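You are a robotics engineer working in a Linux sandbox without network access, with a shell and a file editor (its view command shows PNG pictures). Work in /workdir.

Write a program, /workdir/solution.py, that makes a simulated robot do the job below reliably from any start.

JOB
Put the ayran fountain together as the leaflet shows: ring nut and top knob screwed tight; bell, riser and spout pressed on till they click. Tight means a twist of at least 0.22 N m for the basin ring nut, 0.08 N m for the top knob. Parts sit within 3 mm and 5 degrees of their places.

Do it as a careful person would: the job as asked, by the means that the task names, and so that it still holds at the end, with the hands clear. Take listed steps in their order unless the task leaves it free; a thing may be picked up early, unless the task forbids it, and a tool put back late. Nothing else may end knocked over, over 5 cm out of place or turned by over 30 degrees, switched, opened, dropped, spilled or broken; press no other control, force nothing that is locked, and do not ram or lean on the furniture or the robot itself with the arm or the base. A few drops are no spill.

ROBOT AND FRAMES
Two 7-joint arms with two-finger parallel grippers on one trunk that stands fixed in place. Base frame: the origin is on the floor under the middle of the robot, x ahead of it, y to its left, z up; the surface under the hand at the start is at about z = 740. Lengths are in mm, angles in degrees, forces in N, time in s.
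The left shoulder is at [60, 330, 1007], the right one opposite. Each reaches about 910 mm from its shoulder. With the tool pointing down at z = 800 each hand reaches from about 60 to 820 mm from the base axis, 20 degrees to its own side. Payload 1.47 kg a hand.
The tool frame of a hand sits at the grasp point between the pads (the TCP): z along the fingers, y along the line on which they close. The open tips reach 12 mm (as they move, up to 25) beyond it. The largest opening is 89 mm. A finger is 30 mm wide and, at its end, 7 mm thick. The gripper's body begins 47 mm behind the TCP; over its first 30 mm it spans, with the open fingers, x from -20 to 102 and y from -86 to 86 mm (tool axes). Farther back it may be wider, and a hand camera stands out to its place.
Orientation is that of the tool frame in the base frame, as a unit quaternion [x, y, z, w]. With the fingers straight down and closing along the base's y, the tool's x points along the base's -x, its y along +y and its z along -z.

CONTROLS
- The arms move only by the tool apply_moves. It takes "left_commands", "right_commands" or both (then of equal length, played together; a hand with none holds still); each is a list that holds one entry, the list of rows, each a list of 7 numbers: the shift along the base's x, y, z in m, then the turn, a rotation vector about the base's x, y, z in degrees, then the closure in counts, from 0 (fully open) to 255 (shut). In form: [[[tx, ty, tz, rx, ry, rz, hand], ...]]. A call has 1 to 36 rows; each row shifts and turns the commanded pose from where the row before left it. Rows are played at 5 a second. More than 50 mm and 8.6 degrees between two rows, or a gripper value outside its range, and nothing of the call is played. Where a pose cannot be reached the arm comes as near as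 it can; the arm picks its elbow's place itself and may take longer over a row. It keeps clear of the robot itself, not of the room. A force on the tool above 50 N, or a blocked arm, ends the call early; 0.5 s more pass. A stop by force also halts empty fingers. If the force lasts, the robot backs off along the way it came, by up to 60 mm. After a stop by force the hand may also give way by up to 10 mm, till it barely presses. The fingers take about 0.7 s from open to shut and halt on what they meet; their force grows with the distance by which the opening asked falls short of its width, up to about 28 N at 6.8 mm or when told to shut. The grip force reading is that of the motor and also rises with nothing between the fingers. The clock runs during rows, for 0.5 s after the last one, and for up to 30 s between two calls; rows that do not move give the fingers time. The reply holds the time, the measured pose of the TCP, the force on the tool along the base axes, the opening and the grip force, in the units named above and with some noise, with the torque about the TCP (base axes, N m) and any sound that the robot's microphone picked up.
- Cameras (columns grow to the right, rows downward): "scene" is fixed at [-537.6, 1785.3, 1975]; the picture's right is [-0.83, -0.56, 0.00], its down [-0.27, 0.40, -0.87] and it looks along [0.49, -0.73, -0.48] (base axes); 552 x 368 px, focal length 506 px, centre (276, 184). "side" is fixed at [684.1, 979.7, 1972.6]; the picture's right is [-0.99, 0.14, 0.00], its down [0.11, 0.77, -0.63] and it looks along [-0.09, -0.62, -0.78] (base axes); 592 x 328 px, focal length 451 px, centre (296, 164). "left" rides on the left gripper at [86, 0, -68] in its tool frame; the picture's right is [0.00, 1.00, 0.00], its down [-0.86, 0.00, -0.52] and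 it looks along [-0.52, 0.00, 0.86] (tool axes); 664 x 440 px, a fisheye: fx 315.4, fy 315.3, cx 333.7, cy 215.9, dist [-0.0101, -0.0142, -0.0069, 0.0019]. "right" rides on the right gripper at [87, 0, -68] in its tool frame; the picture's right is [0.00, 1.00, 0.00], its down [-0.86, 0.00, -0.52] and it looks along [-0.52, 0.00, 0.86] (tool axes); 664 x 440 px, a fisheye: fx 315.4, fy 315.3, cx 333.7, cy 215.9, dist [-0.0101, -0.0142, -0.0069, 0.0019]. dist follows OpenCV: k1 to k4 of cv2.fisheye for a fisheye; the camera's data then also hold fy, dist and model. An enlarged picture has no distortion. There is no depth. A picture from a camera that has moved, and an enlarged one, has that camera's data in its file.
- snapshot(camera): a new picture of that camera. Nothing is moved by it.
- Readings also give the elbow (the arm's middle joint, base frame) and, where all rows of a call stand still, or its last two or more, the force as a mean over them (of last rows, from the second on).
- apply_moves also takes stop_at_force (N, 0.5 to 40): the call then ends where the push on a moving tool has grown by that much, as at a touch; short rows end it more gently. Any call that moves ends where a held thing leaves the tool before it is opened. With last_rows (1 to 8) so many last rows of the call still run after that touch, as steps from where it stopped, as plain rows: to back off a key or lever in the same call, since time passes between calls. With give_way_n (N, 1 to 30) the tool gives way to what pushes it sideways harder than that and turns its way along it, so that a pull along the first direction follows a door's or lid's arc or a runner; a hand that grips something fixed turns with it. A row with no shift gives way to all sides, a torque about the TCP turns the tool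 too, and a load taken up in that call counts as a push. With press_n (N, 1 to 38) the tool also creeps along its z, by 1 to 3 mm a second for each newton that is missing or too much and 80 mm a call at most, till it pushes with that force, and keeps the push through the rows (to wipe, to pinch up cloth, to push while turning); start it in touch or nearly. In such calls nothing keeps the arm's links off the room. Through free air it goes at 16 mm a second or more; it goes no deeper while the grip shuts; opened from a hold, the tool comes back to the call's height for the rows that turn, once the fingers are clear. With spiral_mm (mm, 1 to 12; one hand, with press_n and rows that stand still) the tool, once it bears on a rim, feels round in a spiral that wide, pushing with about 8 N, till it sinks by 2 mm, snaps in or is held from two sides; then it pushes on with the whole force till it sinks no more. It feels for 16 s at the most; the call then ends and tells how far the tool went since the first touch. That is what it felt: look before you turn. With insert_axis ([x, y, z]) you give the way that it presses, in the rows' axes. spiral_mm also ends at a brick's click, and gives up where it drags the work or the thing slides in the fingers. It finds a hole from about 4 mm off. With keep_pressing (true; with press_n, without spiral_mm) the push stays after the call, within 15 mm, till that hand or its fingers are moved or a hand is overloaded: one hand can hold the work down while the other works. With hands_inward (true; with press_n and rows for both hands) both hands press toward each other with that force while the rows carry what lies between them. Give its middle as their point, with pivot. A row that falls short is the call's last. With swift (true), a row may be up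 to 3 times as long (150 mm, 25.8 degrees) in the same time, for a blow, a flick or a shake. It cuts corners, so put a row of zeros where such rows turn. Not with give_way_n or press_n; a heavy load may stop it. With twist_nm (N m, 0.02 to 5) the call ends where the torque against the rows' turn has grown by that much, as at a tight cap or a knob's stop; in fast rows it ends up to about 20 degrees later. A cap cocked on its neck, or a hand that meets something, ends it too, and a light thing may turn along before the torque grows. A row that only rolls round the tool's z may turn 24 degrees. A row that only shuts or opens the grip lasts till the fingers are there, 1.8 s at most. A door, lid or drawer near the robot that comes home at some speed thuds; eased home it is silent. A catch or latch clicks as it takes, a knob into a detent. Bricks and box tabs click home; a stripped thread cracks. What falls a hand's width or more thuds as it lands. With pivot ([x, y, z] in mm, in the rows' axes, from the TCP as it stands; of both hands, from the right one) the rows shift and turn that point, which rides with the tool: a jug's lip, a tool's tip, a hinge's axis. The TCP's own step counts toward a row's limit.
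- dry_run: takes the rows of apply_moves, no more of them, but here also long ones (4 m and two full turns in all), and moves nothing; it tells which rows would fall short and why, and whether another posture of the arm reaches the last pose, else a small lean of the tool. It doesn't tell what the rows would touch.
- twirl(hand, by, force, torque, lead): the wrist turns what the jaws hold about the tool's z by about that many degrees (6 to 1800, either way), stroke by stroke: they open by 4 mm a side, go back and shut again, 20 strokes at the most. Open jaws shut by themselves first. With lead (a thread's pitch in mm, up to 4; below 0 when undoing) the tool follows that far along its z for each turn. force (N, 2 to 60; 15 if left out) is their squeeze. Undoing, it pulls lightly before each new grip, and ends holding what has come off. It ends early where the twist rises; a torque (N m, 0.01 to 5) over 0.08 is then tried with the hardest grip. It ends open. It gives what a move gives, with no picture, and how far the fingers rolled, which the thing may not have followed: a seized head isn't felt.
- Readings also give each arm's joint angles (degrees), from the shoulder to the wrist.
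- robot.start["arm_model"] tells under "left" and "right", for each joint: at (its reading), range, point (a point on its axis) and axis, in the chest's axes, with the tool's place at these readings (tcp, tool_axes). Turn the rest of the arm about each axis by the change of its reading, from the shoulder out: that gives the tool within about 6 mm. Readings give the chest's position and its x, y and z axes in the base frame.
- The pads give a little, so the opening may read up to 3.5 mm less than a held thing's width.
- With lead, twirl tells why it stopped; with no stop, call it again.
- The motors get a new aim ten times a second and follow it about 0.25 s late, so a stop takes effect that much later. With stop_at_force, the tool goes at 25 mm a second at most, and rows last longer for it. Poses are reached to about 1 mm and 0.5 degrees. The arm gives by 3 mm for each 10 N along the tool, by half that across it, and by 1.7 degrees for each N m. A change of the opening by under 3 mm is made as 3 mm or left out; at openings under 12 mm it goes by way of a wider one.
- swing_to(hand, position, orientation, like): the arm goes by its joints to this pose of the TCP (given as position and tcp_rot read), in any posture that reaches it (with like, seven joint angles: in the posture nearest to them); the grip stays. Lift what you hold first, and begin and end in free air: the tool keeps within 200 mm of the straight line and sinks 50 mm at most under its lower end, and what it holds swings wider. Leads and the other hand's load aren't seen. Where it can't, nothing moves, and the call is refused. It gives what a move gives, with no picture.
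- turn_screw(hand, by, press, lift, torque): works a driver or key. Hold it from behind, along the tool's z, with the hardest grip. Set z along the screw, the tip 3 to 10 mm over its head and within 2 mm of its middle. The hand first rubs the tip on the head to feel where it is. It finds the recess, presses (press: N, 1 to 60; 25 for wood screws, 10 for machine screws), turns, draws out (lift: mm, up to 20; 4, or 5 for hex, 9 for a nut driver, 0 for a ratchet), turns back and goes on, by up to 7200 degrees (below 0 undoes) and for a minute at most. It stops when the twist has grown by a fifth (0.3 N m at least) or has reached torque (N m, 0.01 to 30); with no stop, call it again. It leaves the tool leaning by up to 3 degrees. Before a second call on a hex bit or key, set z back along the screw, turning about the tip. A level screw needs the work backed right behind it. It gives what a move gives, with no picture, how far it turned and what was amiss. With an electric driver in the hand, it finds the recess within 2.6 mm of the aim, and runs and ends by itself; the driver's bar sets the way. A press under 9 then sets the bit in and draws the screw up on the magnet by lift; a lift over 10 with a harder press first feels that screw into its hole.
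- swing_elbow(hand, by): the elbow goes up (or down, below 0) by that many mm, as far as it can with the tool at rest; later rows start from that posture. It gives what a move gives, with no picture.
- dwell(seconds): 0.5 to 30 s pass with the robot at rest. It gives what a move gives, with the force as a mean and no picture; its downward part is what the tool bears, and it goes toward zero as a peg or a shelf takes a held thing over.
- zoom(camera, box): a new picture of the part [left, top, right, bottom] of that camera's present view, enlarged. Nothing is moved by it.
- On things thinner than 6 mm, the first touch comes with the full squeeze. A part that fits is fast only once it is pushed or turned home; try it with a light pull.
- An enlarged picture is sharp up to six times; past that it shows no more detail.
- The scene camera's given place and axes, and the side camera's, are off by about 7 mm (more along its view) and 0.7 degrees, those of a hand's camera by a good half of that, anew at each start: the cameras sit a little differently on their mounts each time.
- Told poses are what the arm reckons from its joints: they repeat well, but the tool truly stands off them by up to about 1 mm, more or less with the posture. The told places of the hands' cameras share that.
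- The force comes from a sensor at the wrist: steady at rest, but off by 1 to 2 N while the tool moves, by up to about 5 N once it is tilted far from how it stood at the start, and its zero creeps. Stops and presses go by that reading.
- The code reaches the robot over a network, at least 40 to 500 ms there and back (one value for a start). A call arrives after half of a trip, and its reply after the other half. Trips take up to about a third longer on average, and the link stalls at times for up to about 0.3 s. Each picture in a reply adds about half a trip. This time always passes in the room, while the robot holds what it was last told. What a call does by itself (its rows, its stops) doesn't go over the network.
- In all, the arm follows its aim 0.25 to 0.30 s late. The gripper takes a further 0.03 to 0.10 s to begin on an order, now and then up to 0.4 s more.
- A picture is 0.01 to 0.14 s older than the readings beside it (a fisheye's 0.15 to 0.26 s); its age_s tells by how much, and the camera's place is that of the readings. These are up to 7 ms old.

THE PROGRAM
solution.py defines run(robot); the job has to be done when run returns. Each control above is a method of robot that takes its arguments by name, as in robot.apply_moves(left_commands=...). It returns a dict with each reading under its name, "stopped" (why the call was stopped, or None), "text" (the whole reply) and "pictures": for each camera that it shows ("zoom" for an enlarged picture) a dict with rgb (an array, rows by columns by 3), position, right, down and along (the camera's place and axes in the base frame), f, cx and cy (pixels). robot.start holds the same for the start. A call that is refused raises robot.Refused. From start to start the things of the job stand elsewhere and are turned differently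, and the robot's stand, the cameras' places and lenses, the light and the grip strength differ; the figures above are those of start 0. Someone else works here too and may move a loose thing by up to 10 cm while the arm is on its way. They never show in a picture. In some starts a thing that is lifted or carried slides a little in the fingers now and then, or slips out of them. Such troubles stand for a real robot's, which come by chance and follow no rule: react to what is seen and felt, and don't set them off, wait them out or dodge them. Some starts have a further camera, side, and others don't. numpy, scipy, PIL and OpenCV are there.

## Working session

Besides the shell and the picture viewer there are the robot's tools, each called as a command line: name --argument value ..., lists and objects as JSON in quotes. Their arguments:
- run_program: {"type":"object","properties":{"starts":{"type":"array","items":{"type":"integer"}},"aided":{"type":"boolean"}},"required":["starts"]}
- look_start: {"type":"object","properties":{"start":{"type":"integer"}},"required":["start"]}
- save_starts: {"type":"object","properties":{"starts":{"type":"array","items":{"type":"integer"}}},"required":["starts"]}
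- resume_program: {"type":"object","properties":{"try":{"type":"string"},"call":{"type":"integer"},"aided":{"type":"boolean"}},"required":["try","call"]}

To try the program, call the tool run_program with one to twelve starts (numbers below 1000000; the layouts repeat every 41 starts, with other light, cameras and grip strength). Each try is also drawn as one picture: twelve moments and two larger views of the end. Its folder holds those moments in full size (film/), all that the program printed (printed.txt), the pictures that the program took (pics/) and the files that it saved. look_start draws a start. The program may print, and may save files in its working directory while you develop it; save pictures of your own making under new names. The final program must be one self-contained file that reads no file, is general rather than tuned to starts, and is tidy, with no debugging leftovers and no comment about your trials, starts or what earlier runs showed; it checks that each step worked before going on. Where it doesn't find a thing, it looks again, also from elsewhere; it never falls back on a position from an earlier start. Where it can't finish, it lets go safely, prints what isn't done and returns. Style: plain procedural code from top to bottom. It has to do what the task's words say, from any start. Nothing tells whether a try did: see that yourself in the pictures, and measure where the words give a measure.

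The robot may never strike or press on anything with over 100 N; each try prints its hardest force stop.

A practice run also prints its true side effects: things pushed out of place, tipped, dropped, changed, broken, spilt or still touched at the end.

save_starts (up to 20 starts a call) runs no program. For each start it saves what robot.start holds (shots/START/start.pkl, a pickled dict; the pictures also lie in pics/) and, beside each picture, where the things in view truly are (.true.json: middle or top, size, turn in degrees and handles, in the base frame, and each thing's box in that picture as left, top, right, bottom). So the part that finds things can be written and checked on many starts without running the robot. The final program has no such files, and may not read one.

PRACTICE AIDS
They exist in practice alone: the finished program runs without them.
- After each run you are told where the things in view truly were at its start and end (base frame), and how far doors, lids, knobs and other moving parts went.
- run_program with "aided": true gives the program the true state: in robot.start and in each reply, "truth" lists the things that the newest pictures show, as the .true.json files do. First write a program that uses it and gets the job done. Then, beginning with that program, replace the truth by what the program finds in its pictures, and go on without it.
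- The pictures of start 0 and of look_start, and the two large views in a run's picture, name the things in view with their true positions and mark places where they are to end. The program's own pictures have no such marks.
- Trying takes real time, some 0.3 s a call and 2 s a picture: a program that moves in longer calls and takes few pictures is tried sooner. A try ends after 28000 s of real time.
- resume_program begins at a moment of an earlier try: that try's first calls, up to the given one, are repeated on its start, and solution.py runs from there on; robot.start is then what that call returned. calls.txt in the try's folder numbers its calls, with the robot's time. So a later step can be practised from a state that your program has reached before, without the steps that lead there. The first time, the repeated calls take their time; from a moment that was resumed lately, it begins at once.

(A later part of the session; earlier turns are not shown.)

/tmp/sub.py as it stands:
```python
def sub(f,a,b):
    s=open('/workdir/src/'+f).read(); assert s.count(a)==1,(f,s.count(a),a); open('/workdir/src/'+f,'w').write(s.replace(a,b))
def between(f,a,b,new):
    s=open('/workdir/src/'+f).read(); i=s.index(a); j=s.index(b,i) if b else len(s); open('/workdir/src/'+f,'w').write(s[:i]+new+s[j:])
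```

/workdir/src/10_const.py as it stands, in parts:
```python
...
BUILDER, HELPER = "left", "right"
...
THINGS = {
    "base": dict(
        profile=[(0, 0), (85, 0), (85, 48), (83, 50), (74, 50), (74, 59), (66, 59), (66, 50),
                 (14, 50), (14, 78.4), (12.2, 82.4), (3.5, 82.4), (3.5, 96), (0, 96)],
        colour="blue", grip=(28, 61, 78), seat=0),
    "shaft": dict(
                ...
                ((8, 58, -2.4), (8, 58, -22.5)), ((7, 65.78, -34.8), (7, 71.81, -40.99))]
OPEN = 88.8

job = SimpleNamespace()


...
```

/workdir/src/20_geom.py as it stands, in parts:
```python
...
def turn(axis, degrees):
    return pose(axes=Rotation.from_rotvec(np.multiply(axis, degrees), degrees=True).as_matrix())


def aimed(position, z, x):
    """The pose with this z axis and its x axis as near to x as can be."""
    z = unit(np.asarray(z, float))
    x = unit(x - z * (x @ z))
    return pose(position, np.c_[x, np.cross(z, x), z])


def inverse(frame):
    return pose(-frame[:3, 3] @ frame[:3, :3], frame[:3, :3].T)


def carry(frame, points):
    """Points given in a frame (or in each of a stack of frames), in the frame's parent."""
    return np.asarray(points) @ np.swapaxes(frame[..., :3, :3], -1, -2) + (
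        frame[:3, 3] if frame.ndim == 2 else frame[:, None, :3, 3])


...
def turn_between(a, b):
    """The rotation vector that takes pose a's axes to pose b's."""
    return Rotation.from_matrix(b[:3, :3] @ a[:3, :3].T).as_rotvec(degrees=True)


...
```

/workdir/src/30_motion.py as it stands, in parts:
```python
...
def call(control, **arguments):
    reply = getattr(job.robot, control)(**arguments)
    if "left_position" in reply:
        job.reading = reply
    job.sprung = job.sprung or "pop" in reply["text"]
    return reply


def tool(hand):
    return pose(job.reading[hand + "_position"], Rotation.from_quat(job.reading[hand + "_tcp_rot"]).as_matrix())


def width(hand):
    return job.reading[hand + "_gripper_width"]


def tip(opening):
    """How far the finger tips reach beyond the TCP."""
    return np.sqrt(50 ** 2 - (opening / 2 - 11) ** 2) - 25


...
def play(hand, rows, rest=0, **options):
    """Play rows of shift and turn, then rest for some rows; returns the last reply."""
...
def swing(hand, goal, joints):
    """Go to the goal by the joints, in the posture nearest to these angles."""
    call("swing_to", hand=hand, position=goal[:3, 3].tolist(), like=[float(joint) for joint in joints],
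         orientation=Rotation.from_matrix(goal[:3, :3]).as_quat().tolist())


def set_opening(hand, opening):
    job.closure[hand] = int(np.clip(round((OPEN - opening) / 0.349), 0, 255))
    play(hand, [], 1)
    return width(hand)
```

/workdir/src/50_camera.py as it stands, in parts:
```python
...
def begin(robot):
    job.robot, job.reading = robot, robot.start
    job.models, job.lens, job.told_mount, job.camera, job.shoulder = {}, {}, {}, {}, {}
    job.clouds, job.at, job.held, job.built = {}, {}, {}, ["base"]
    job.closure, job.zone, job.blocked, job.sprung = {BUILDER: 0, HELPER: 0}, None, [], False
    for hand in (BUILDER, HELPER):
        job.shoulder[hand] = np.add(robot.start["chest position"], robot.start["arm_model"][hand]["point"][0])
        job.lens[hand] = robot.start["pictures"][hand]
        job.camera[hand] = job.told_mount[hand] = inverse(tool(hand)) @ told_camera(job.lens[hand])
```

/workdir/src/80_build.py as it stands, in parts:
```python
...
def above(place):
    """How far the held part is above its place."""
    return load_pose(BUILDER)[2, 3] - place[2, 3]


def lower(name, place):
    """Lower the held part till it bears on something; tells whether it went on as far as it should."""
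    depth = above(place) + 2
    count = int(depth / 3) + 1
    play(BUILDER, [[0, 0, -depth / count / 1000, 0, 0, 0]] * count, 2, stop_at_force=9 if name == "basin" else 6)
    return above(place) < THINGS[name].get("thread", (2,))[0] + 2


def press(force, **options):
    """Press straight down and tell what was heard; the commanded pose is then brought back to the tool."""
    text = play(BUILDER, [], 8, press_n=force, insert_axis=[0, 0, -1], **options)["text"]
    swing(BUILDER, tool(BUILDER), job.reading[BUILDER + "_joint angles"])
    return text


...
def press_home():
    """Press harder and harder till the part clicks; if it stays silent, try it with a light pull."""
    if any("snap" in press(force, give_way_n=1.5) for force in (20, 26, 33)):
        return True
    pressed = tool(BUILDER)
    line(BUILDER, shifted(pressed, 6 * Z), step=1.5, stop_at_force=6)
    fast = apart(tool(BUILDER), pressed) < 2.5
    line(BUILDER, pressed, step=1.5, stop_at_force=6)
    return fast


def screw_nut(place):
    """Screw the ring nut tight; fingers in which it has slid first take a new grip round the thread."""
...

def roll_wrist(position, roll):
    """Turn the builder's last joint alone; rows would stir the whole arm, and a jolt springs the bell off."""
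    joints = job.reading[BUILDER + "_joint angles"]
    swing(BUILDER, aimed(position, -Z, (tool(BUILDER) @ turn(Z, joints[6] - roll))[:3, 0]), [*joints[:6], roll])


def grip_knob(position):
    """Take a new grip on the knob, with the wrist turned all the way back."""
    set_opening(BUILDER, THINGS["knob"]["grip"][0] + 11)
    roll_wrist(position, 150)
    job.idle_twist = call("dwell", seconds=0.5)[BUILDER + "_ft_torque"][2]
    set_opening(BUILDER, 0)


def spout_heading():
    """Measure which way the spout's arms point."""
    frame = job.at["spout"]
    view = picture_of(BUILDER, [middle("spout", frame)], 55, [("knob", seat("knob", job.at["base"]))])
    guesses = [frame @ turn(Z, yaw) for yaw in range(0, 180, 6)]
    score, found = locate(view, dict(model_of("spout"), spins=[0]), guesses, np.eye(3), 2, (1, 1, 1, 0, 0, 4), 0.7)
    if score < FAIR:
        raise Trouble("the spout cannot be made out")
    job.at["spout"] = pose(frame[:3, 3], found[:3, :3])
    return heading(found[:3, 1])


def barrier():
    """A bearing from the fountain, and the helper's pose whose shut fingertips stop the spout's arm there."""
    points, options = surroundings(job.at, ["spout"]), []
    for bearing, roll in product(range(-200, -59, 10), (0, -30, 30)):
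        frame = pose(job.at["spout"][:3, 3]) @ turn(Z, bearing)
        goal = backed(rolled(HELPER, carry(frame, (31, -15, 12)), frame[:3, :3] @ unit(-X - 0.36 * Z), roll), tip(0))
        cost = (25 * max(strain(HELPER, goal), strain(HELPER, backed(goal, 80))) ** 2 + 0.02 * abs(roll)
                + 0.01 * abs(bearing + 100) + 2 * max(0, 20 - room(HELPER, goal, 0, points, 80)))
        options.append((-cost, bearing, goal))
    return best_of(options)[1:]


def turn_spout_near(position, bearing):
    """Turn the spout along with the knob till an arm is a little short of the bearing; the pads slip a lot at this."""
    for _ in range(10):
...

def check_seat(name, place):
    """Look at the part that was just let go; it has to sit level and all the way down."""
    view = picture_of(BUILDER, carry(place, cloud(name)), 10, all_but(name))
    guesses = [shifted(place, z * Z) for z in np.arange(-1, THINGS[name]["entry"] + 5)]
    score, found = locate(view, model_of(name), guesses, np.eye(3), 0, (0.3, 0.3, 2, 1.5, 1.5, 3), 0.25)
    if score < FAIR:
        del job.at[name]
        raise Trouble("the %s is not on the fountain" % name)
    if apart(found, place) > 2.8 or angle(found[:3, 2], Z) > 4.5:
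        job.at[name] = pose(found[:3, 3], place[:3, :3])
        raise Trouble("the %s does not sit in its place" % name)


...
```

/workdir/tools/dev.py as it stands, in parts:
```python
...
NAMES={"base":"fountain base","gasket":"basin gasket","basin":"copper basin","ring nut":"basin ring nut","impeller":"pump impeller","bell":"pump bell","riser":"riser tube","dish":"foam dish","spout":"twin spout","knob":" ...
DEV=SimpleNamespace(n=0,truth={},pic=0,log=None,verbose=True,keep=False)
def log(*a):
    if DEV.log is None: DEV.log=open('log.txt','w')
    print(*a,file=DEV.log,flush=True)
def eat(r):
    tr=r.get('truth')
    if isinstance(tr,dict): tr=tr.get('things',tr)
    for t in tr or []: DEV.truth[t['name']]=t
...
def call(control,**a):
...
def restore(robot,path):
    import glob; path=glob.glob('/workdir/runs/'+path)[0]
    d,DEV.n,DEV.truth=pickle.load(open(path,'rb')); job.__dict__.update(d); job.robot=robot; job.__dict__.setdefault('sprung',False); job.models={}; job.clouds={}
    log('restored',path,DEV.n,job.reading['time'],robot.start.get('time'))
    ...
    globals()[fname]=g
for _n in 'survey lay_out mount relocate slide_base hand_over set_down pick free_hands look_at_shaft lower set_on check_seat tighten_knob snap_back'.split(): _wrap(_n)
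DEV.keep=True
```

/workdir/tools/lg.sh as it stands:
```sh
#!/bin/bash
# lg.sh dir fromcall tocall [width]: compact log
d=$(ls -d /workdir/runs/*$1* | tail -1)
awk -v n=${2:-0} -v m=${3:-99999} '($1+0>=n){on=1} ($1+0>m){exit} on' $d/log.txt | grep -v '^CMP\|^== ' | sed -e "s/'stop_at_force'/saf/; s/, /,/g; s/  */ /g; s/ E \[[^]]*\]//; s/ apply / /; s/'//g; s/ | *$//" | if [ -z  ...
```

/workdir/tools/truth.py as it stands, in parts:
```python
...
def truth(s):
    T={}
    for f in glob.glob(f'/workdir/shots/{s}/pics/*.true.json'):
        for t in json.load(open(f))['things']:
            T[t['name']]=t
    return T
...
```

```bash
cd /workdir; grep -E "^TRUE" runs/035_start0/log.txt | tail -22 | cut -c1-100; tools/lg.sh 035_start0 410 480 170 | grep -v "FIT\|dwell" | tail -42
```

```text
TRUE knob [654.0, 128.0, 966.0] yaw 167.0 tilt 0 [952.0, 980.0]
TRUE knob [654.0, 129.0, 966.0] yaw 154.0 tilt 0 [952.0, 980.0]
TRUE knob [654.0, 129.0, 966.0] yaw 101.0 tilt 0 [952.0, 980.0]
TRUE spout [654.0, 129.0, 944.0] yaw -63.0 tilt 0 [926.0, 962.0]
TRUE knob [654.0, 129.0, 966.0] yaw 69.0 tilt 0 [952.0, 980.0]
TRUE spout [654.0, 129.0, 944.0] yaw -96.0 tilt 0 [926.0, 962.0]
TRUE knob [654.0, 129.0, 966.0] yaw 68.0 tilt 0 [952.0, 980.0]
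TRUE spout [654.0, 129.0, 944.0] yaw -97.0 tilt 0 [926.0, 962.0]
TRUE knob [655.0, 129.0, 966.0] yaw 67.0 tilt 0 [952.0, 980.0]
TRUE spout [655.0, 129.0, 944.0] yaw -98.0 tilt 0 [926.0, 962.0]
TRUE knob [655.0, 129.0, 966.0] yaw 67.0 tilt 0 [952.0, 980.0]
TRUE spout [655.0, 129.0, 944.0] yaw -98.0 tilt 0 [926.0, 962.0]
TRUE knob [655.0, 129.0, 966.0] yaw 67.0 tilt 0 [952.0, 980.0]
TRUE spout [655.0, 129.0, 944.0] yaw -98.0 tilt 0 [926.0, 962.0]
TRUE knob [655.0, 129.0, 966.0] yaw 66.0 tilt 0 [952.0, 980.0]
TRUE spout [655.0, 129.0, 944.0] yaw -98.0 tilt 0 [926.0, 962.0]
TRUE knob [655.0, 129.0, 966.0] yaw 66.0 tilt 0 [952.0, 980.0]
TRUE spout [655.0, 129.0, 944.0] yaw -98.0 tilt 0 [926.0, 962.0]
TRUE knob [655.0, 129.0, 966.0] yaw 67.0 tilt 0 [952.0, 980.0]
TRUE spout [655.0, 129.0, 944.0] yaw -98.0 tilt 0 [926.0, 962.0]
TRUE knob [655.0, 128.0, 966.0] yaw 69.0 tilt 0 [952.0, 980.0]
TRUE spout [654.0, 128.0, 944.0] yaw -96.0 tilt 0 [926.0, 962.0]
446 t1139 swing l {to: [654.5,128.9,983.5]} [654.4,129.6,983.8] F [-0.8,0.3,-0.2] T [0.05,-0.18,-0.02] w 22.9 g 27.7
447 t1141 l {twist_nm: 0.2} 5 [654.6,129.3,983.8] F [-0.7,-0.2,-0.3] T [0.06,-0.18,0.04] w 22.5 g 27.4
 step 8 tw 0.2 hand -22.8
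TRUE knob [654.0,129.0,966.0] yaw 154.0 tilt 0 [952.0,980.0]
449 t1142 swing l {to: [654.5,128.9,983.5]} [654.6,129.3,983.8] F [-0.5,-0.3,-0.4] T [0.07,-0.17,0.03] w 22.5 g 28.1
C
450 t1144 l 1 [654.6,129.3,983.8] F [-0.9,-0.2,-0.2] T [0.04,-0.18,0.01] w 33.6 g 0.1
451 t1146 swing l {to: [654.5,128.9,983.5]} [654.8,128.9,983.2] F [-0.8,0.1,0.1] T [0.0,-0.15,0.01] w 33.6 g 0.0
452 t1148 l 1 [654.6,128.8,983.5] F [-1.5,-0.3,0.1] T [0.01,-0.17,0.02] w 22.9 g 27.1
ahead 88.79415129876605
454 t1153 swing l {to: [654.5,128.9,983.5]} [654.5,128.5,983.5] F [-0.6,0.2,-0.4] T [0.0,-0.13,0.05] w 22.9 g 27.8
455 t1154 l 1 [654.6,128.6,983.5] F [-0.5,0.0,-0.4] T [0.01,-0.09,0.01] w 34.0 g 0.1
456 t1158 swing l {to: [654.5,128.9,983.5]} [654.7,128.6,983.4] F [-1.0,0.1,-0.4] T [-0.01,-0.18,0.01] w 34.0 g 0.1
457 t1159 l 1 [654.7,128.5,983.4] F [-1.2,-0.1,-0.5] T [0.02,-0.2,0.02] w 22.1 g 27.7
ahead 51.921549549363824
459 t1162 swing l {to: [654.5,128.9,983.5]} [654.5,128.9,983.4] F [-1.0,0.0,-0.3] T [0.03,-0.17,0.06] w 22.5 g 27.9
460 t1163 l 1 [654.4,128.9,983.4] F [-0.5,0.0,-0.6] T [0.02,-0.11,0.02] w 33.6 g 0.0
461 t1165 swing l {to: [654.5,128.9,983.5]} [654.7,129.0,983.5] F [-0.5,-0.1,-0.3] T [0.03,-0.12,0.0] w 33.6 g 0.1
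462 t1167 l 1 [654.6,128.8,983.6] F [-1.3,-0.6,-0.4] T [0.04,-0.16,0.01] w 22.9 g 28.1
ahead 40.09674899329747
464 t1169 r 1 [299.7,-390.0,1080.9] F [-0.2,0.5,-0.4] T [-0.09,-0.04,-0.02] w 0.0 g 22.9
465 t1174 r 22 [617.7,5.4,973.3] F [-1.0,1.4,0.0] T [-0.11,-0.03,-0.2] w 0.0 g 22.6
466 t1176 r 5 [626.3,55.4,954.2] F [-1.0,1.8,-0.3] T [-0.09,-0.05,-0.2] w 0.0 g 22.6
467 t1179 r {saf: 3} 9 [630.5,78.6,945.3] F [-0.8,0.7,-0.3] T [-0.07,-0.04,-0.16] w 0.0 g 22.5
TRUE knob [654.0,129.0,966.0] yaw 101.0 tilt 0 [952.0,980.0]
TRUE spout [654.0,129.0,944.0] yaw -63.0 tilt 0 [926.0,962.0]
473 t1183 swing l {to: [654.5,128.9,983.5]} [654.5,128.8,983.6] F [-1.1,-0.7,-0.4] T [0.07,-0.17,0.05] w 22.9 g 27.2
 helper F [-0.9,1.3,0.2] J7 148.2
474 t1184 swing l {to: [654.5,128.9,983.5]} [654.5,128.8,983.6] F [-1.2,-0.4,-0.3] T [0.01,-0.18,0.05] w 22.9 g 28.2
 helper F [-0.8,1.2,0.0] J7 146.2
475 t1185 swing l {to: [654.5,128.9,983.5]} [654.4,128.8,983.6] F [-0.7,-0.7,-0.4] T [0.08,-0.11,0.06] w 22.9 g 27.5
 helper F [-0.8,1.3,-0.1] J7 144.2
476 t1186 swing l {to: [654.5,128.9,983.5]} [654.4,128.7,983.6] F [-0.8,-0.6,-0.6] T [0.1,-0.14,0.06] w 22.9 g 28.3
 helper F [-0.8,1.0,0.2] J7 142.2
477 t1188 swing l {to: [654.5,128.9,983.5]} [654.4,128.7,983.6] F [-0.9,0.0,-0.1] T [0.03,-0.17,0.05] w 22.9 g 27.9
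 helper F [-1.0,1.4,0.1] J7 140.2
478 t1189 swing l {to: [654.5,128.9,983.5]} [654.4,128.7,983.6] F [-1.0,-0.3,-0.2] T [0.06,-0.17,0.06] w 22.9 g 28.0
 helper F [-0.8,1.4,0.2] J7 138.1
479 t1190 swing l {to: [654.5,128.9,983.5]} [654.4,128.7,983.6] F [-0.9,-0.2,-0.4] T [0.04,-0.15,0.06] w 22.9 g 27.9
 helper F [-1.0,1.3,0.0] J7 136.3
480 t1191 swing l {to: [654.5,128.9,983.5]} [654.4,128.7,983.6] F [-0.7,-0.3,0.2] T [0.04,-0.12,0.05] w 22.9 g 28.1
 helper F [-0.8,1.2,0.1] J7 134.3
```

```bash
cd /workdir; grep -n -B2 -A2 "step" runs/035_start0/log.txt | grep -v "swing\|^--" | sed 's/, /,/g; s/ J \[.*|/ |/' | cut -c1-220 | tail -24; tools/lg.sh 037_start65 470 560 150 | grep -E "FIT|>>|!!|heard|^[0-9]+ t[0-9]+ (swing l|r )" | awk '{print}' | tail -45 | cut -c1-140 | sed 's/{to: [^}]*}//'
```

```text
55-426 t1121 apply l {'twist_nm': 0.07} 14 [654.2,128.9,983.7] F [-0.6,-0.3,-0.3] T [0.06,-0.13,-0.03] w 22.9 g 27.5 | stopped in row 6 (left hand): the torque grew by the amount asked
56:  step 1 tw 0.07 hand -4.0
57-TRUE knob [654.0,129.0,966.0] yaw 176.0 tilt 0 [952.0,980.0]
59-429 t1124 apply l {'twist_nm': 0.07} 10 [654.2,128.9,983.7] F [-0.5,-0.1,-0.5] T [0.03,-0.11,-0.02] w 22.9 g 27.5 | stopped in row 3 (left hand): the torque grew by the amount asked
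60:  step 2 tw 0.07 hand -1.1
61-TRUE knob [654.0,129.0,966.0] yaw 175.0 tilt 0 [952.0,980.0]
63-432 t1126 apply l {'twist_nm': 0.12} 10 [654.2,128.8,983.7] F [-0.8,0.1,0.0] T [0.0,-0.17,-0.02] w 22.9 g 27.1 | stopped in row 3 (left hand): the torque grew by the amount asked
64:  step 2 tw 0.12 hand -1.5
65-TRUE knob [654.0,129.0,966.0] yaw 173.0 tilt 0 [952.0,980.0]
67-435 t1129 apply l {'twist_nm': 0.07} 7 [654.2,128.8,983.7] F [-0.4,-0.4,-0.1] T [0.06,-0.09,-0.03] w 22.9 g 28.2 | stopped in row 2 (left hand): the torque grew by the amount asked
68:  step 4 tw 0.07 hand -1.1
69-TRUE knob [654.0,129.0,966.0] yaw 172.0 tilt 0 [952.0,980.0]
71-438 t1132 apply l {'twist_nm': 0.12} 7 [654.2,128.9,983.7] F [-0.8,0.0,0.0] T [0.04,-0.17,-0.02] w 22.9 g 27.9 | stopped in row 3 (left hand): the torque grew by the amount asked
72:  step 4 tw 0.12 hand -1.9
73-TRUE knob [654.0,128.0,966.0] yaw 171.0 tilt 0 [952.0,980.0]
75-441 t1135 apply l {'twist_nm': 0.2} 7 [654.3,129.1,983.7] F [-0.8,-0.4,-0.2] T [0.06,-0.16,-0.03] w 22.9 g 28.0 | stopped in row 3 (left hand): the torque grew by the amount asked
76:  step 4 tw 0.2 hand -6.8
77-TRUE knob [654.0,129.0,966.0] yaw 164.0 tilt 0 [952.0,980.0]
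79-444 t1137 apply l {'twist_nm': 0.12} 5 [654.4,129.6,983.8] F [-0.7,0.1,-0.1] T [0.06,-0.18,-0.03] w 22.9 g 28.1 | stopped in row 2 (left hand): the torque grew by the amount asked
80:  step 8 tw 0.12 hand -1.5
81-TRUE knob [654.0,128.0,966.0] yaw 167.0 tilt 0 [952.0,980.0]
83-447 t1141 apply l {'twist_nm': 0.2} 5 [654.6,129.3,983.8] F [-0.7,-0.2,-0.3] T [0.06,-0.18,0.04] w 22.5 g 27.4 | 
84:  step 8 tw 0.2 hand -22.8
85-TRUE knob [654.0,129.0,966.0] yaw 154.0 tilt 0 [952.0,980.0]
472 t1090 swing l  [410.3,235.1,983.2] F [-0.2,0.4,-0.1] T [-0.04,-0.02,0.03] w 22.8 g 27.8
474 t1098 swing l  [410.3,234.8,983.3] F [0.0,0.0,-0.3] T [-0.01,-0.01,0.01] w 33.6 g 0.1
477 FIT spout_heading [spout] 0.69 at [410.3 235.1 925.1] moved [-0.2 0. -0.9] [ 0. 0. -29.5]
478 t1102 swing l  [410.4,235.0,983.3] F [0.0,0.2,0.0] T [-0.07,0.0,0.02] w 22.8 g 28.1
480 t1105 swing l  [410.5,235.3,983.3] F [0.2,0.1,-0.7] T [-0.03,0.01,0.0] w 33.6 g 0.1
483 FIT spout_heading [spout] 0.72 at [410.3 235.5 925.6] moved [-0.2 0.5 -0.4] [ 0. -0. 30.9]
484 t1115 swing l  [410.4,235.2,983.4] F [0.3,0.4,-0.4] T [-0.08,0.02,0.03] w 22.8 g 28.1
486 t1122 swing l  [410.3,235.4,983.4] F [0.0,0.1,-0.4] T [-0.02,-0.01,0.0] w 33.6 g 0.0
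489 FIT spout_heading [spout] 0.66 at [410.2 235.1 925.2] moved [-0.3 0.1 -0.8] [ -0. 0. -29.7]
490 t1127 swing l  [410.4,235.2,983.6] F [0.3,0.0,-0.2] T [0.01,0.02,0.01] w 22.8 g 28.3
492 t1130 swing l  [410.5,235.0,983.6] F [0.4,0.3,-0.5] T [-0.07,0.04,0.0] w 33.6 g 0.0
495 FIT spout_heading [spout] 0.71 at [410.2 235.3 925.6] moved [-0.3 0.3 -0.4] [ 0. -0. 28.4]
496 t1140 swing l  [410.3,235.3,983.5] F [-0.3,0.2,-0.3] T [-0.03,-0.04,0.02] w 22.8 g 28.3
498 t1147 swing l  [410.4,235.3,983.5] F [0.1,0.0,-0.2] T [-0.03,-0.02,0.01] w 33.6 g 0.0
501 FIT spout_heading [spout] 0.65 at [410.3 235.5 925.3] moved [-0.2 0.5 -0.7] [ -0. 0. -29.8]
502 t1152 swing l  [410.0,235.1,983.6] F [-0.1,0.1,-0.1] T [-0.05,-0.1,0.01] w 22.8 g 27.6
504 t1155 swing l  [410.5,234.9,983.5] F [-0.3,0.3,-0.6] T [-0.05,-0.07,0.0] w 33.6 g 0.0
507 FIT spout_heading [spout] 0.49 at [410. 235.5 925.6] moved [-0.5 0.5 -0.4] [ 0. -0. 29.8]
508 t1164 swing l  [410.1,235.3,983.5] F [-0.5,0.2,-0.4] T [-0.03,-0.07,0.03] w 22.8 g 27.7
510 t1172 swing l  [410.5,235.2,983.3] F [0.3,0.5,-0.6] T [-0.09,0.03,0.0] w 33.6 g 0.0
513 FIT spout_heading [spout] 0.63 at [409.7 235.7 925.6] moved [-0.8 0.6 -0.4] [ -0. 0. -29.3]
514 t1177 swing l  [410.5,234.9,983.4] F [0.0,-0.5,0.4] T [-0.03,-0.02,0.01] w 22.8 g 27.7
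516 t1180 swing l  [410.3,234.2,983.8] F [0.0,0.2,0.0] T [-0.05,-0.02,0.0] w 33.6 g 0.2
519 FIT spout_heading [spout] 0.72 at [410.3 234.8 925.6] moved [-0.2 -0.3 -0.4] [ 0. -0. 30.6]
520 t1189 swing l  [410.6,235.2,983.5] F [-0.1,0.6,-0.4] T [-0.09,-0.02,0.03] w 22.8 g 28.4
522 t1197 swing l  [410.5,234.7,983.7] F [0.0,0.3,-0.2] T [-0.06,-0.02,0.0] w 33.6 g 0.0
525 FIT spout_heading [spout] 0.72 at [410.2 234.9 924.8] moved [-0.3 -0.1 -1.2] [ -0. 0. -30.]
526 t1202 swing l  [410.2,234.7,983.9] F [0.0,0.3,-0.1] T [-0.07,0.02,-0.01] w 22.8 g 27.5
528 t1205 swing l  [410.6,235.3,983.5] F [0.0,0.5,-0.4] T [-0.09,-0.03,-0.01] w 33.6 g 0.1
531 t1213 swing l  [410.7,234.7,983.5] F [-0.2,0.3,2.7] T [-0.01,-0.01,0.05] w 22.3 g 27.9
533 t1221 swing l  [410.3,234.7,983.6] F [-0.1,0.4,0.1] T [-0.08,-0.04,0.01] w 33.6 g 0.0
536 t1230 swing l  [410.3,234.9,983.6] F [-0.2,0.3,2.8] T [-0.09,0.0,0.04] w 22.3 g 28.4
>> tighten_knob call 536
538 t1238 swing l  [410.4,234.7,983.1] F [0.0,0.3,-0.2] T [-0.07,-0.01,0.0] w 33.6 g 0.1
541 FIT spout_heading [spout] 0.76 at [410.3 234.8 925. ] moved [-0.1 -0.3 -1. ] [ -0. 0. -29.6]
542 t1246 swing l  [410.3,234.7,983.1] F [0.0,0.5,0.0] T [-0.08,0.0,0.04] w 22.8 g 27.6
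544 t1252 swing l  [410.5,235.0,983.7] F [0.0,0.5,-0.3] T [-0.1,-0.02,0.01] w 33.6 g 0.0
547 FIT spout_heading [spout] 0.55 at [410.2 234.8 925.5] moved [-0.3 -0.3 -0.5] [ 0. -0. 29.5]
548 t1257 swing l  [410.8,235.2,983.8] F [0.4,0.6,-0.2] T [-0.13,-0.03,0.04] w 22.3 g 28.2
550 t1260 swing l  [410.5,234.9,983.4] F [0.0,-0.2,0.0] T [0.02,-0.03,0.0] w 33.6 g 0.0
553 FIT spout_heading [spout] 0.50 at [410.6 235. 925.4] moved [ 0.1 -0. -0.6] [ 0. -0. 11.3]
554 t1270 swing l  [410.2,234.9,983.5] F [0.0,0.5,-0.3] T [-0.12,-0.02,0.02] w 22.1 g 27.5
556 t1277 swing l  [410.3,235.2,983.7] F [-0.1,0.4,-0.6] T [-0.08,-0.03,0.01] w 33.6 g 0.0
559 FIT spout_heading [spout] 0.49 at [410.2 235.1 925.3] moved [-0.3 0.1 -0.7] [ -0. 0. -12.]
560 t1282 swing l  [410.6,235.4,983.6] F [0.0,1.2,0.0] T [-0.1,0.01,0.02] w 22.3 g 28.2
```

```bash
cd /workdir
cat > /tmp/e1.py <<'E'
exec(open('/tmp/sub.py').read())
sub('30_motion.py','''    job.sprung = job.sprung or "pop" in reply["text"]
''','''    job.loose = max(0, job.loose + reply["text"].count("pop") - reply["text"].count("snap"))
''')
sub('30_motion.py','''def width(hand):''','''def force(hand):
    return np.array(job.reading[hand + "_wrist_force"])


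def width(hand):''')
sub('50_camera.py','''job.closure, job.zone, job.blocked, job.sprung = {BUILDER: 0, HELPER: 0}, None, [], False''','''job.closure, job.zone, job.blocked, job.loose = {BUILDER: 0, HELPER: 0}, None, [], 0''')
between('80_build.py','def lower(name, place):','def press(force','''def lower(name, place):
    """Lower the held part till it just bears; tells whether it went on that far."""
    bearing = THINGS[name].get("thread", (1.7 * ("clicks" in THINGS[name]),))[0]
    depth = max(0, above(place) - bearing + 0.7)
    count = int(depth / 1.5) + 1
    play(BUILDER, [[0, 0, -depth / count / 1000, 0, 0, 0]] * count, 2, stop_at_force=9 if name == "basin" else 5)
    return above(place) < bearing + 2


''')
between('80_build.py','def roll_wrist(','def check_seat(','''def roll_wrist(position, roll):
    """Turn the builder's last joint alone; rows would stir the whole arm, and a jolt springs the bell off."""
    joints = job.reading[BUILDER + "_joint angles"]
    swing(BUILDER, aimed(position, -Z, (tool(BUILDER) @ turn(Z, joints[6] - roll))[:3, 0]), [*joints[:6], roll])


def grip_knob(position, roll):
    """Take a new grip on the knob; returns the position with the knob's axis as the shutting pads felt it."""
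    set_opening(BUILDER, THINGS["knob"]["grip"][0] + 11)
    for _ in range(6):
        roll_wrist(position, roll)
        error = carry(inverse(tool(BUILDER)), position)
        if abs(error[0]) < 0.2 and abs(error[1]) < 0.5:
            break
    call("dwell", seconds=0.8)
    idle, across = force(BUILDER), tool(BUILDER)[:3, 1]
    set_opening(BUILDER, 0)
    call("dwell", seconds=0.8)
    return position + across * ((force(BUILDER) - idle) @ across / SWAY - error[1])


def screw_knob(place):
    """Run the knob down its thread stroke by stroke, then twist it on till it is tight."""
    position = carry(place, Z * (6.5 + tip(THINGS["knob"]["grip"][0])))
    for roll in (150, 60):
        position = grip_knob(position, roll)
    for strokes in (8, 2, 2):
        for _ in range(strokes):
            grip_knob(position, 150)
            roll_wrist(position - 0.8 * Z, -150)
        grip_knob(position, 150)
        if "torque grew" in play(BUILDER, [[0, 0, 0, 0, 0, -4]] * 6, twist_nm=THINGS["knob"]["thread"][1])["text"]:
            return True
    return False


def snap_back():
    """Push a column that has sprung loose straight down again, steering against the arm's give."""
    set_opening(BUILDER, 0)
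    start, idle = tool(BUILDER), force(BUILDER)
    for _ in range(30):
        if not job.loose or (force(BUILDER) - idle)[2] > 36:
            break
        sideways = (start - tool(BUILDER))[:2, 3]
        play(BUILDER, [[*sideways / 1000, -0.0008, *0.5 * turn_between(tool(BUILDER), start)]], 2)
    swing(BUILDER, tool(BUILDER), job.reading[BUILDER + "_joint angles"])


def fasten(name, place):
    """Screw or press the part home if it needs that; tells whether it is fast."""
    if name == "ring nut":
        return screw_nut(place)
    if name == "knob" or "clicks" in THINGS[name]:
        return (screw_knob(place) if name == "knob" else press_home()) and (not job.loose or snap_back())
    return True


''')
sub('10_const.py','OPEN = 88.8\n','''OPEN = 88.8
# The force (N) with which the top of the fountain and the hand resist a millimetre of offset between them.
SWAY = 2.0
''')
E
python3 /tmp/e1.py; sed -i 's/ tighten_knob snap_back/ screw_knob snap_back/; s/setdefault(.sprung.,False)/setdefault("loose",0)/' tools/dev.py; sed -i 's/def press(force, \*\*options)/def press(push, **options)/; s/press_n=force, insert/press_n=push, insert/; s/press(force, give_way_n=1.5) for force in/press(push, give_way_n=1.5) for push in/' src/80_build.py
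tools/b.sh + <<'E'
def rel():
    eat(job.robot.snapshot(camera='scene')); DEV.n+=1
    k,s,b=(DEV.truth[NAMES[n]] for n in('knob','spout','bell')); log('REL',(k['yaw']-s['yaw'])%360,k['yaw'],k['centre'],k['tilt'],b['centre'],b['foot_top_z'])
_g=grip_knob
def grip_knob(p,r):
    q=_g(p,r); log('GRIP',r,q.round(2)); job.knobpos=p; return q
def run(robot):
    restore(robot,'029_start0/cp_on_*.pkl')
    place=job.place
    call("dwell",seconds=0.5)
    log('RES',screw_knob(place)); rel()
    p=job.knobpos
    grip_knob(p,0)
    for tw in (0.05,0.07,0.09,0.11,0.14):
        for i in range(3):
            r=play(BUILDER,[[0,0,0,0,0,2]]*6,twist_nm=tw); log('UNDO',tw,'torque grew' in r['text'])
            roll_wrist(p,job.reading['left_joint angles'][6])
        rel()
    grip_knob(p,150); roll_wrist(p,-100); rel()
    grip_knob(p,0)
    for i in range(8):
        play(BUILDER,[[0,0.0007,0,0,0,0]],2)
        if job.loose: break
    set_opening(BUILDER,34); rel()
    grip_knob(p,0); rel()
    snap_back(); log('LOOSE',job.loose); rel()
    set_opening(BUILDER,34); rel()
E
```

```text
(no output)
```

resume_program --try "029_start0" --call 375 --aided true

```text
start 0: the program ran to its end; ended at 1325 s after 201 calls; force stops 0; side effects: none; picture: runs/039_start0/film.png
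truly, at the start (base frame, mm): fountain base middle [687.0, 117.0, 788.0], turned 91.0 degrees; basin gasket middle [430.0, -79.0, 744.0], turned -171.0 degrees; copper basin middle [588.0, 370.0, 770.0], turned -16.0 degrees; pump impeller middle [331.0, 254.0, 749.0], turned -152.0 degrees; foam dish middle [613.0, -281.0, 756.0], turned 1.0 degrees; basin ring nut middle [446.0, 58.0, 748.0], turned 100.0 degrees; pump bell middle [564.0, -170.0, 770.0], turned -60.0 degrees; riser tube middle [579.0, -55.0, 753.0], turned 21.0 degrees; twin spout middle [830.0, -232.0, 754.0], turned 92.0 degrees; top knob middle [538.0, -386.0, 751.0], turned 99.0 degrees; tube stand middle [655.0, -125.0, 751.0], turned -90.0 degrees
truly, at the end (base frame, mm): fountain base middle [654.0, 129.0, 788.0], turned 86.0 degrees; copper basin middle [654.0, 128.0, 829.0], turned -52.0 degrees; foam dish middle [654.0, 129.0, 899.0], turned 60.0 degrees; pump bell middle [654.0, 129.0, 832.0], turned -110.0 degrees; twin spout middle [654.0, 129.0, 943.0], turned 16.0 degrees; top knob middle [654.0, 129.0, 966.0], turned -179.0 degrees; leaflet middle [954.0, 60.0, 873.0], turned -93.0 degrees; tube stand middle [655.0, -125.0, 751.0], turned -90.0 degrees
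```

```bash
cd /workdir; grep -E "^(GRIP|RES|REL|UNDO|LOOSE)" runs/039_start0/log.txt | tr '\n' ';' | sed 's/, /,/g'; echo; awk '/^GRIP/{printf "%d ",n; n=0} / swing /{n++}' runs/039_start0/log.txt; echo; tools/lg.sh 039_start0 535 580 170 | grep -v "dwell" | sed 's/{to: [^}]*}//'
```

```text
GRIP 150 [654.23 128.67 983.5 ];GRIP 60 [654.45 128.45 983.5 ];GRIP 150 [654.45 128.45 983.5 ];GRIP 150 [654.4 128.4 983.5];GRIP 150 [654.32 128.32 983.5 ];GRIP 150 [654.37 128.37 983.5 ];GRIP 150 [654.68 128.67 983.5 ];GRIP 150 [654.45 128.45 983.5 ];GRIP 150 [654.57 128.57 983.5 ];GRIP 150 [654.43 128.43 983.5 ];GRIP 150 [654.43 128.42 983.5 ];RES True;REL 165.0 -150.0 [654.0,128.0,966.0] 0 [654.0,129.0,833.0] [802.0,864.0];GRIP 0 [654.52 128.7  983.5 ];UNDO 0.05 True;UNDO 0.05 True;UNDO 0.05 True;REL 165.0 -147.0 [654.0,129.0,966.0] 0 [654.0,129.0,833.0] [802.0,863.0];UNDO 0.07 True;UNDO 0.07 True;UNDO 0.07 True;REL 165.0 -144.0 [654.0,129.0,966.0] 0 [654.0,129.0,833.0] [802.0,864.0];UNDO 0.09 True;UNDO 0.09 True;UNDO 0.09 True;REL 165.0 -140.0 [654.0,129.0,966.0] 0 [654.0,129.0,833.0] [802.0,863.0];UNDO 0.11 True;UNDO 0.11 True;UNDO 0.11 True;REL 165.0 -135.0 [654.0,129.0,966.0] 0 [654.0,129.0,833.0] [802.0,863.0];UNDO 0.14 True;UNDO 0.14 True;UNDO 0.14 True;REL 165.0 -123.0 [654.0,129.0,966.0] 0 [654.0,129.0,833.0] [802.0,864.0];GRIP 150 [654.38 128.37 983.5 ];REL 165.0 -180.0 [654.0,129.0,966.0] 0 [654.0,129.0,833.0] [802.0,863.0];GRIP 0 [654.5  128.63 983.5 ];REL 165.0 -180.0 [654.0,129.0,966.0] 0 [654.0,129.0,832.0] [802.0,863.0];GRIP 0 [654.68 129.35 983.5 ];REL 165.0 -180.0 [654.0,129.0,966.0] 0 [654.0,129.0,832.0] [802.0,863.0];LOOSE 1;REL 165.0 -179.0 [654.0,129.0,966.0] 0 [654.0,129.0,832.0] [802.0,863.0];REL 165.0 -179.0 [654.0,129.0,966.0] 0 [654.0,129.0,832.0] [802.0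,863.0];
1 6 1 2 2 4 2 7 7 7 3 3 16 7 6 
535 t1271 swing l  [654.0,128.9,983.1] F [-0.6,-0.4,-0.2] T [0.09,-0.12,0.02] w 34.4 g 0.1
536 t1272 swing l  [654.0,128.9,983.0] F [-0.5,-0.4,0.0] T [0.09,-0.11,0.02] w 34.4 g 0.2
537 t1273 swing l  [654.0,128.9,983.1] F [-0.5,-0.3,-0.3] T [0.07,-0.11,0.02] w 34.4 g 0.1
539 t1276 l 1 [654.6,128.6,983.5] F [-0.4,0.8,0.3] T [0.04,-0.14,0.02] w 22.1 g 28.1 | heard: pop
GRIP 0 [654.68 129.35 983.5 ]
REL 165.0 -180.0 [654.0,129.0,966.0] 0 [654.0,129.0,832.0] [802.0,863.0]
>> snap_back call 541
542 t1279 l 1 [654.7,128.7,983.5] F [-0.3,0.5,-0.1] T [0.07,-0.12,0.03] w 22.1 g 27.9
543 t1281 l 3 [654.7,128.9,983.4] F [-0.6,0.8,2.1] T [0.04,-0.13,0.02] w 22.1 g 27.3
544 t1282 l 3 [654.7,128.9,983.4] F [-0.4,1.0,2.1] T [0.01,-0.13,0.02] w 22.1 g 28.0
545 t1284 l 3 [654.3,128.7,983.5] F [-0.1,1.0,3.5] T [0.05,-0.15,0.02] w 22.1 g 27.8
546 t1285 l 3 [655.0,128.4,983.5] F [-1.2,1.5,5.3] T [0.07,-0.06,0.02] w 22.1 g 28.1
547 t1286 l 3 [654.7,128.5,983.4] F [-1.2,1.6,6.0] T [0.07,-0.13,0.02] w 22.1 g 28.2
548 t1288 l 3 [655.1,128.7,983.4] F [-1.3,0.7,7.1] T [0.08,-0.19,0.02] w 22.1 g 27.7
549 t1289 l 3 [654.9,128.6,983.4] F [-0.7,0.9,7.5] T [0.09,-0.18,0.02] w 22.1 g 28.3
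550 t1291 l 3 [654.5,128.8,983.4] F [-0.7,0.5,8.0] T [0.05,-0.16,0.06] w 22.1 g 28.2
551 t1292 l 3 [654.8,128.7,983.4] F [-1.1,1.8,9.0] T [0.0,-0.19,-0.01] w 22.1 g 27.6
552 t1294 l 3 [654.9,128.6,983.4] F [-2.0,1.6,10.5] T [0.06,-0.18,0.0] w 22.1 g 27.6
553 t1295 l 3 [654.7,128.7,983.3] F [-1.6,0.9,11.5] T [0.06,-0.15,0.02] w 22.1 g 28.1
554 t1296 l 3 [654.7,128.7,983.3] F [-1.6,1.0,11.5] T [0.05,-0.16,0.02] w 22.1 g 27.6
555 t1298 l 3 [655.0,128.5,983.4] F [-2.7,1.8,12.8] T [0.08,-0.13,0.01] w 22.1 g 27.6
556 t1299 l 3 [654.9,128.7,983.3] F [-2.7,1.2,14.0] T [0.09,-0.13,0.02] w 22.1 g 27.7
557 t1301 l 3 [654.9,128.7,983.3] F [-2.7,1.2,15.1] T [0.08,-0.1,0.02] w 22.1 g 28.0
558 t1302 l 3 [654.7,128.6,983.3] F [-1.8,1.6,15.9] T [0.08,-0.15,0.01] w 22.1 g 27.8
559 t1304 l 3 [654.7,128.6,983.3] F [-2.0,1.7,15.7] T [0.06,-0.18,0.01] w 22.1 g 27.6
560 t1305 l 3 [655.1,128.6,983.0] F [-2.1,1.5,17.0] T [0.04,-0.1,0.05] w 22.1 g 27.9
561 t1306 l 3 [654.8,128.8,982.6] F [-0.3,0.3,16.7] T [0.09,-0.16,-0.02] w 22.1 g 27.8
562 t1308 l 3 [654.8,128.8,982.2] F [-0.4,0.3,17.3] T [0.11,-0.16,0.0] w 22.1 g 28.1
563 t1309 l 3 [654.8,128.6,982.0] F [-0.6,0.6,17.4] T [0.08,-0.17,0.01] w 22.1 g 28.2
564 t1311 l 3 [654.5,128.8,980.7] F [-0.6,0.8,17.7] T [0.04,-0.17,0.01] w 22.1 g 27.8
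565 t1312 l 3 [654.5,128.8,980.4] F [-0.7,0.7,17.5] T [0.06,-0.17,0.01] w 22.1 g 27.5
566 t1314 l 3 [655.2,128.5,978.8] F [-1.6,1.6,17.2] T [0.09,-0.18,0.0] w 22.1 g 28.7
567 t1315 l 3 [655.1,128.5,978.5] F [-1.0,1.1,17.3] T [0.04,-0.18,0.01] w 22.1 g 28.1
568 t1316 l 3 [654.6,128.8,977.5] F [0.1,0.2,17.8] T [0.1,-0.16,0.06] w 22.1 g 28.2
569 t1318 l 3 [654.8,128.8,977.5] F [-0.2,0.3,17.9] T [0.13,-0.23,-0.03] w 22.1 g 27.8
570 t1319 l 3 [654.9,128.7,977.5] F [-0.9,1.0,19.3] T [0.09,-0.17,-0.02] w 22.1 g 27.9
571 t1321 l 3 [654.7,128.7,977.4] F [0.0,1.2,20.6] T [0.1,-0.19,-0.03] w 22.1 g 28.3
572 t1322 l 3 [654.6,128.7,977.4] F [-0.1,1.2,21.6] T [0.13,-0.17,-0.02] w 22.1 g 28.0
573 t1323 swing l  [654.6,128.7,977.5] F [-0.3,0.2,1.1] T [0.03,-0.2,0.0] w 22.1 g 27.9
LOOSE 1
REL 165.0 -179.0 [654.0,129.0,966.0] 0 [654.0,129.0,832.0] [802.0,863.0]
575 t1325 l 1 [654.7,128.7,977.4] F [-0.8,-0.4,-0.1] T [0.09,-0.17,0.01] w 34.4 g 0.0
REL 165.0 -179.0 [654.0,129.0,966.0] 0 [654.0,129.0,832.0] [802.0,863.0]
```

```bash
cd /workdir; tools/lg.sh 039_start0 518 534 170 | grep -v "dwell" | sed 's/{to: [^}]*}//'; for d in runs/03[0-7]_start*; do echo $d $(grep -o "^[0-9]* .*heard: [a-z, ]*" $d/log.txt | sed 's/ t.*heard://' | tr '\n' ';'); done; tools/lg.sh 036_start0 0 999 170 | grep -v dwell | sed 's/{to: [^}]*}//' | tail -32
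```

```text
518 t1250 swing l  [654.1,128.8,983.5] F [-0.5,0.1,-0.1] T [0.0,-0.11,0.01] w 34.0 g 0.1
519 t1252 swing l  [654.0,128.8,983.5] F [-0.7,0.2,-0.3] T [-0.01,-0.15,0.01] w 34.0 g 0.0
520 t1253 swing l  [654.1,128.8,983.5] F [-0.8,0.2,0.1] T [-0.01,-0.16,0.01] w 34.0 g 0.1
522 t1255 l 1 [654.1,128.8,983.6] F [-0.6,0.0,-0.1] T [0.04,-0.14,0.01] w 22.1 g 27.6
GRIP 0 [654.5 128.63 983.5 ]
524 t1258 l 3 [654.0,128.8,983.6] F [-0.9,0.1,0.2] T [0.01,-0.18,0.01] w 22.1 g 27.6
525 t1260 l 3 [654.3,129.1,983.7] F [-1.1,-2.4,-0.2] T [-0.07,-0.16,0.03] w 22.1 g 28.1
526 t1261 l 3 [654.3,129.1,983.7] F [-1.1,-2.9,-0.2] T [-0.08,-0.16,0.03] w 22.1 g 27.6
527 t1263 l 3 [654.3,129.1,983.7] F [-1.1,-2.9,-0.2] T [-0.08,-0.15,0.03] w 22.1 g 27.7
528 t1264 l 3 [654.6,131.5,983.2] F [-1.3,-1.9,-0.3] T [-0.15,-0.06,0.02] w 22.1 g 27.6 | heard: pop
529 t1266 l 1 [654.5,131.5,983.2] F [-0.6,-0.2,-0.1] T [0.06,-0.14,0.01] w 34.4 g 0.1 | heard: snap
REL 165.0 -180.0 [654.0,129.0,966.0] 0 [654.0,129.0,832.0] [802.0,863.0]
531 t1267 l 1 [654.5,131.4,983.2] F [-0.6,-0.1,-0.1] T [0.03,-0.13,0.01] w 34.4 g 0.2
532 t1268 swing l  [654.0,128.9,983.0] F [-0.5,-0.5,-0.3] T [0.1,-0.11,0.02] w 34.4 g 0.1
533 t1269 swing l  [654.0,128.9,983.0] F [-0.5,-0.1,-0.4] T [0.04,-0.11,0.02] w 34.4 g 0.1
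534 t1270 swing l  [654.0,128.9,983.1] F [-0.6,-0.2,-0.1] T [0.06,-0.13,0.01] w 34.4 g 0.0
runs/030_start0 383 pop;
runs/031_start0 372 pop;
runs/032_start0 354 pop;
runs/033_start0
runs/034_start0
runs/035_start0
runs/036_start0 394 pop;
runs/037_start42 178 snap;215 snap;
runs/037_start46
runs/037_start49
runs/037_start65 236 snap;317 snap;377 snap;426 pop ;427 snap;436 pop;
runs/037_start71 472 snap;508 snap;
runs/037_start74
390 t1012 l 5 [654.3,128.8,983.6] F [-0.7,-0.6,-0.7] T [0.07,-0.1,0.0] w 22.9 g 28.1
391 t1014 l 5 [654.3,129.2,983.6] F [-1.1,-2.6,-0.7] T [-0.04,-0.1,0.01] w 22.9 g 28.1
392 t1016 l 5 [654.3,129.2,983.6] F [-1.2,-2.5,-0.5] T [-0.05,-0.12,0.0] w 22.9 g 27.4
393 t1018 l 5 [654.3,129.2,983.6] F [-1.1,-3.0,-0.4] T [-0.03,-0.12,0.01] w 22.9 g 28.9
394 t1020 l 5 [654.0,131.3,983.1] F [-0.4,-0.8,-0.3] T [-0.13,-0.08,0.01] w 22.9 g 27.7 | heard: pop
TRUE bell [654.0,130.0,833.0] yaw -82.0 tilt 0 [802.0,863.0]
TRUE knob [654.0,131.0,970.0] yaw 24.0 tilt 0 [956.0,984.0]
397 t1022 swing l  [654.3,129.8,983.1] F [-1.3,0.8,-0.2] T [0.1,-0.14,0.0] w 22.9 g 27.7
>> snap_back call 397
398 t1023 l 1 [654.7,129.1,983.1] F [-1.2,1.0,0.1] T [0.05,-0.1,0.01] w 22.9 g 27.6
399 t1024 l 2 [654.6,129.4,991.6] F [-0.4,-0.2,-3.6] T [0.05,-0.1,0.01] w 22.9 g 27.5
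400 t1026 l {saf: 6} 7 [654.7,129.2,984.8] F [-1.0,-0.3,1.5] T [0.06,-0.11,0.02] w 22.9 g 27.6
401 t1029 l {press_n: 20,give_way_n: 1.5} 8 [656.4,128.1,983.3] F [-0.5,-0.4,15.9] T [-0.04,-0.13,-0.02] w 22.5 g 27.8
402 t1030 swing l  [655.8,128.1,983.9] F [-0.8,0.2,0.3] T [-0.03,-0.1,0.0] w 22.5 g 27.5
403 t1032 l {press_n: 26,give_way_n: 1.5} 8 [656.6,127.6,978.5] F [-3.2,1.2,19.7] T [-0.06,0.01,-0.02] w 22.1 g 27.2
404 t1033 swing l  [656.7,127.7,978.5] F [-0.8,-0.1,-1.4] T [0.01,-0.15,0.01] w 22.1 g 28.0
405 t1036 l {press_n: 33,give_way_n: 1.5} 8 [657.4,127.2,978.2] F [-4.5,1.7,28.4] T [-0.2,0.03,0.02] w 22.1 g 27.9
406 t1037 swing l  [657.1,127.1,978.3] F [-1.1,-0.1,-1.8] T [0.02,-0.16,0.01] w 22.1 g 28.1
407 t1039 l {saf: 6} 6 [657.4,126.9,984.1] F [-0.7,0.0,-4.2] T [0.0,-0.12,0.0] w 22.1 g 27.8
RES False
TRUE bell [656.0,129.0,839.0] yaw -80.0 tilt 1 [808.0,870.0]
TRUE knob [657.0,127.0,976.0] yaw 30.0 tilt 1 [962.0,990.0]
TRUE spout [657.0,128.0,950.0] yaw 99.0 tilt 1 [931.0,968.0]
411 t1042 l 1 [657.4,126.9,984.4] F [-0.6,0.0,-0.5] T [0.01,-0.12,0.0] w 33.2 g 0.0
412 t1043 swing l  [654.5,129.3,983.1] F [-0.3,-0.1,0.1] T [0.03,-0.08,0.0] w 33.2 g 0.0
414 t1046 l 1 [654.5,129.0,983.2] F [-0.4,-0.3,-0.1] T [0.03,-0.07,0.0] w 22.5 g 27.3
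PULL
415 t1048 l {saf: 6} 6 [654.5,129.1,989.3] F [-0.3,0.0,-3.6] T [-0.01,-0.08,-0.01] w 22.5 g 27.5
TRUE bell [654.0,129.0,840.0] yaw -81.0 tilt 0 [810.0,871.0]
417 t1049 l 1 [654.5,129.2,989.5] F [-0.8,-0.2,-0.2] T [0.04,-0.15,0.01] w 33.6 g 0.1
418 t1050 swing l  [653.8,128.4,983.9] F [-0.6,0.2,-0.2] T [-0.01,-0.12,0.01] w 33.6 g 0.0
420 t1053 l 1 [653.9,128.5,983.8] F [-0.5,0.2,-0.3] T [-0.02,-0.09,0.01] w 22.1 g 28.1
```

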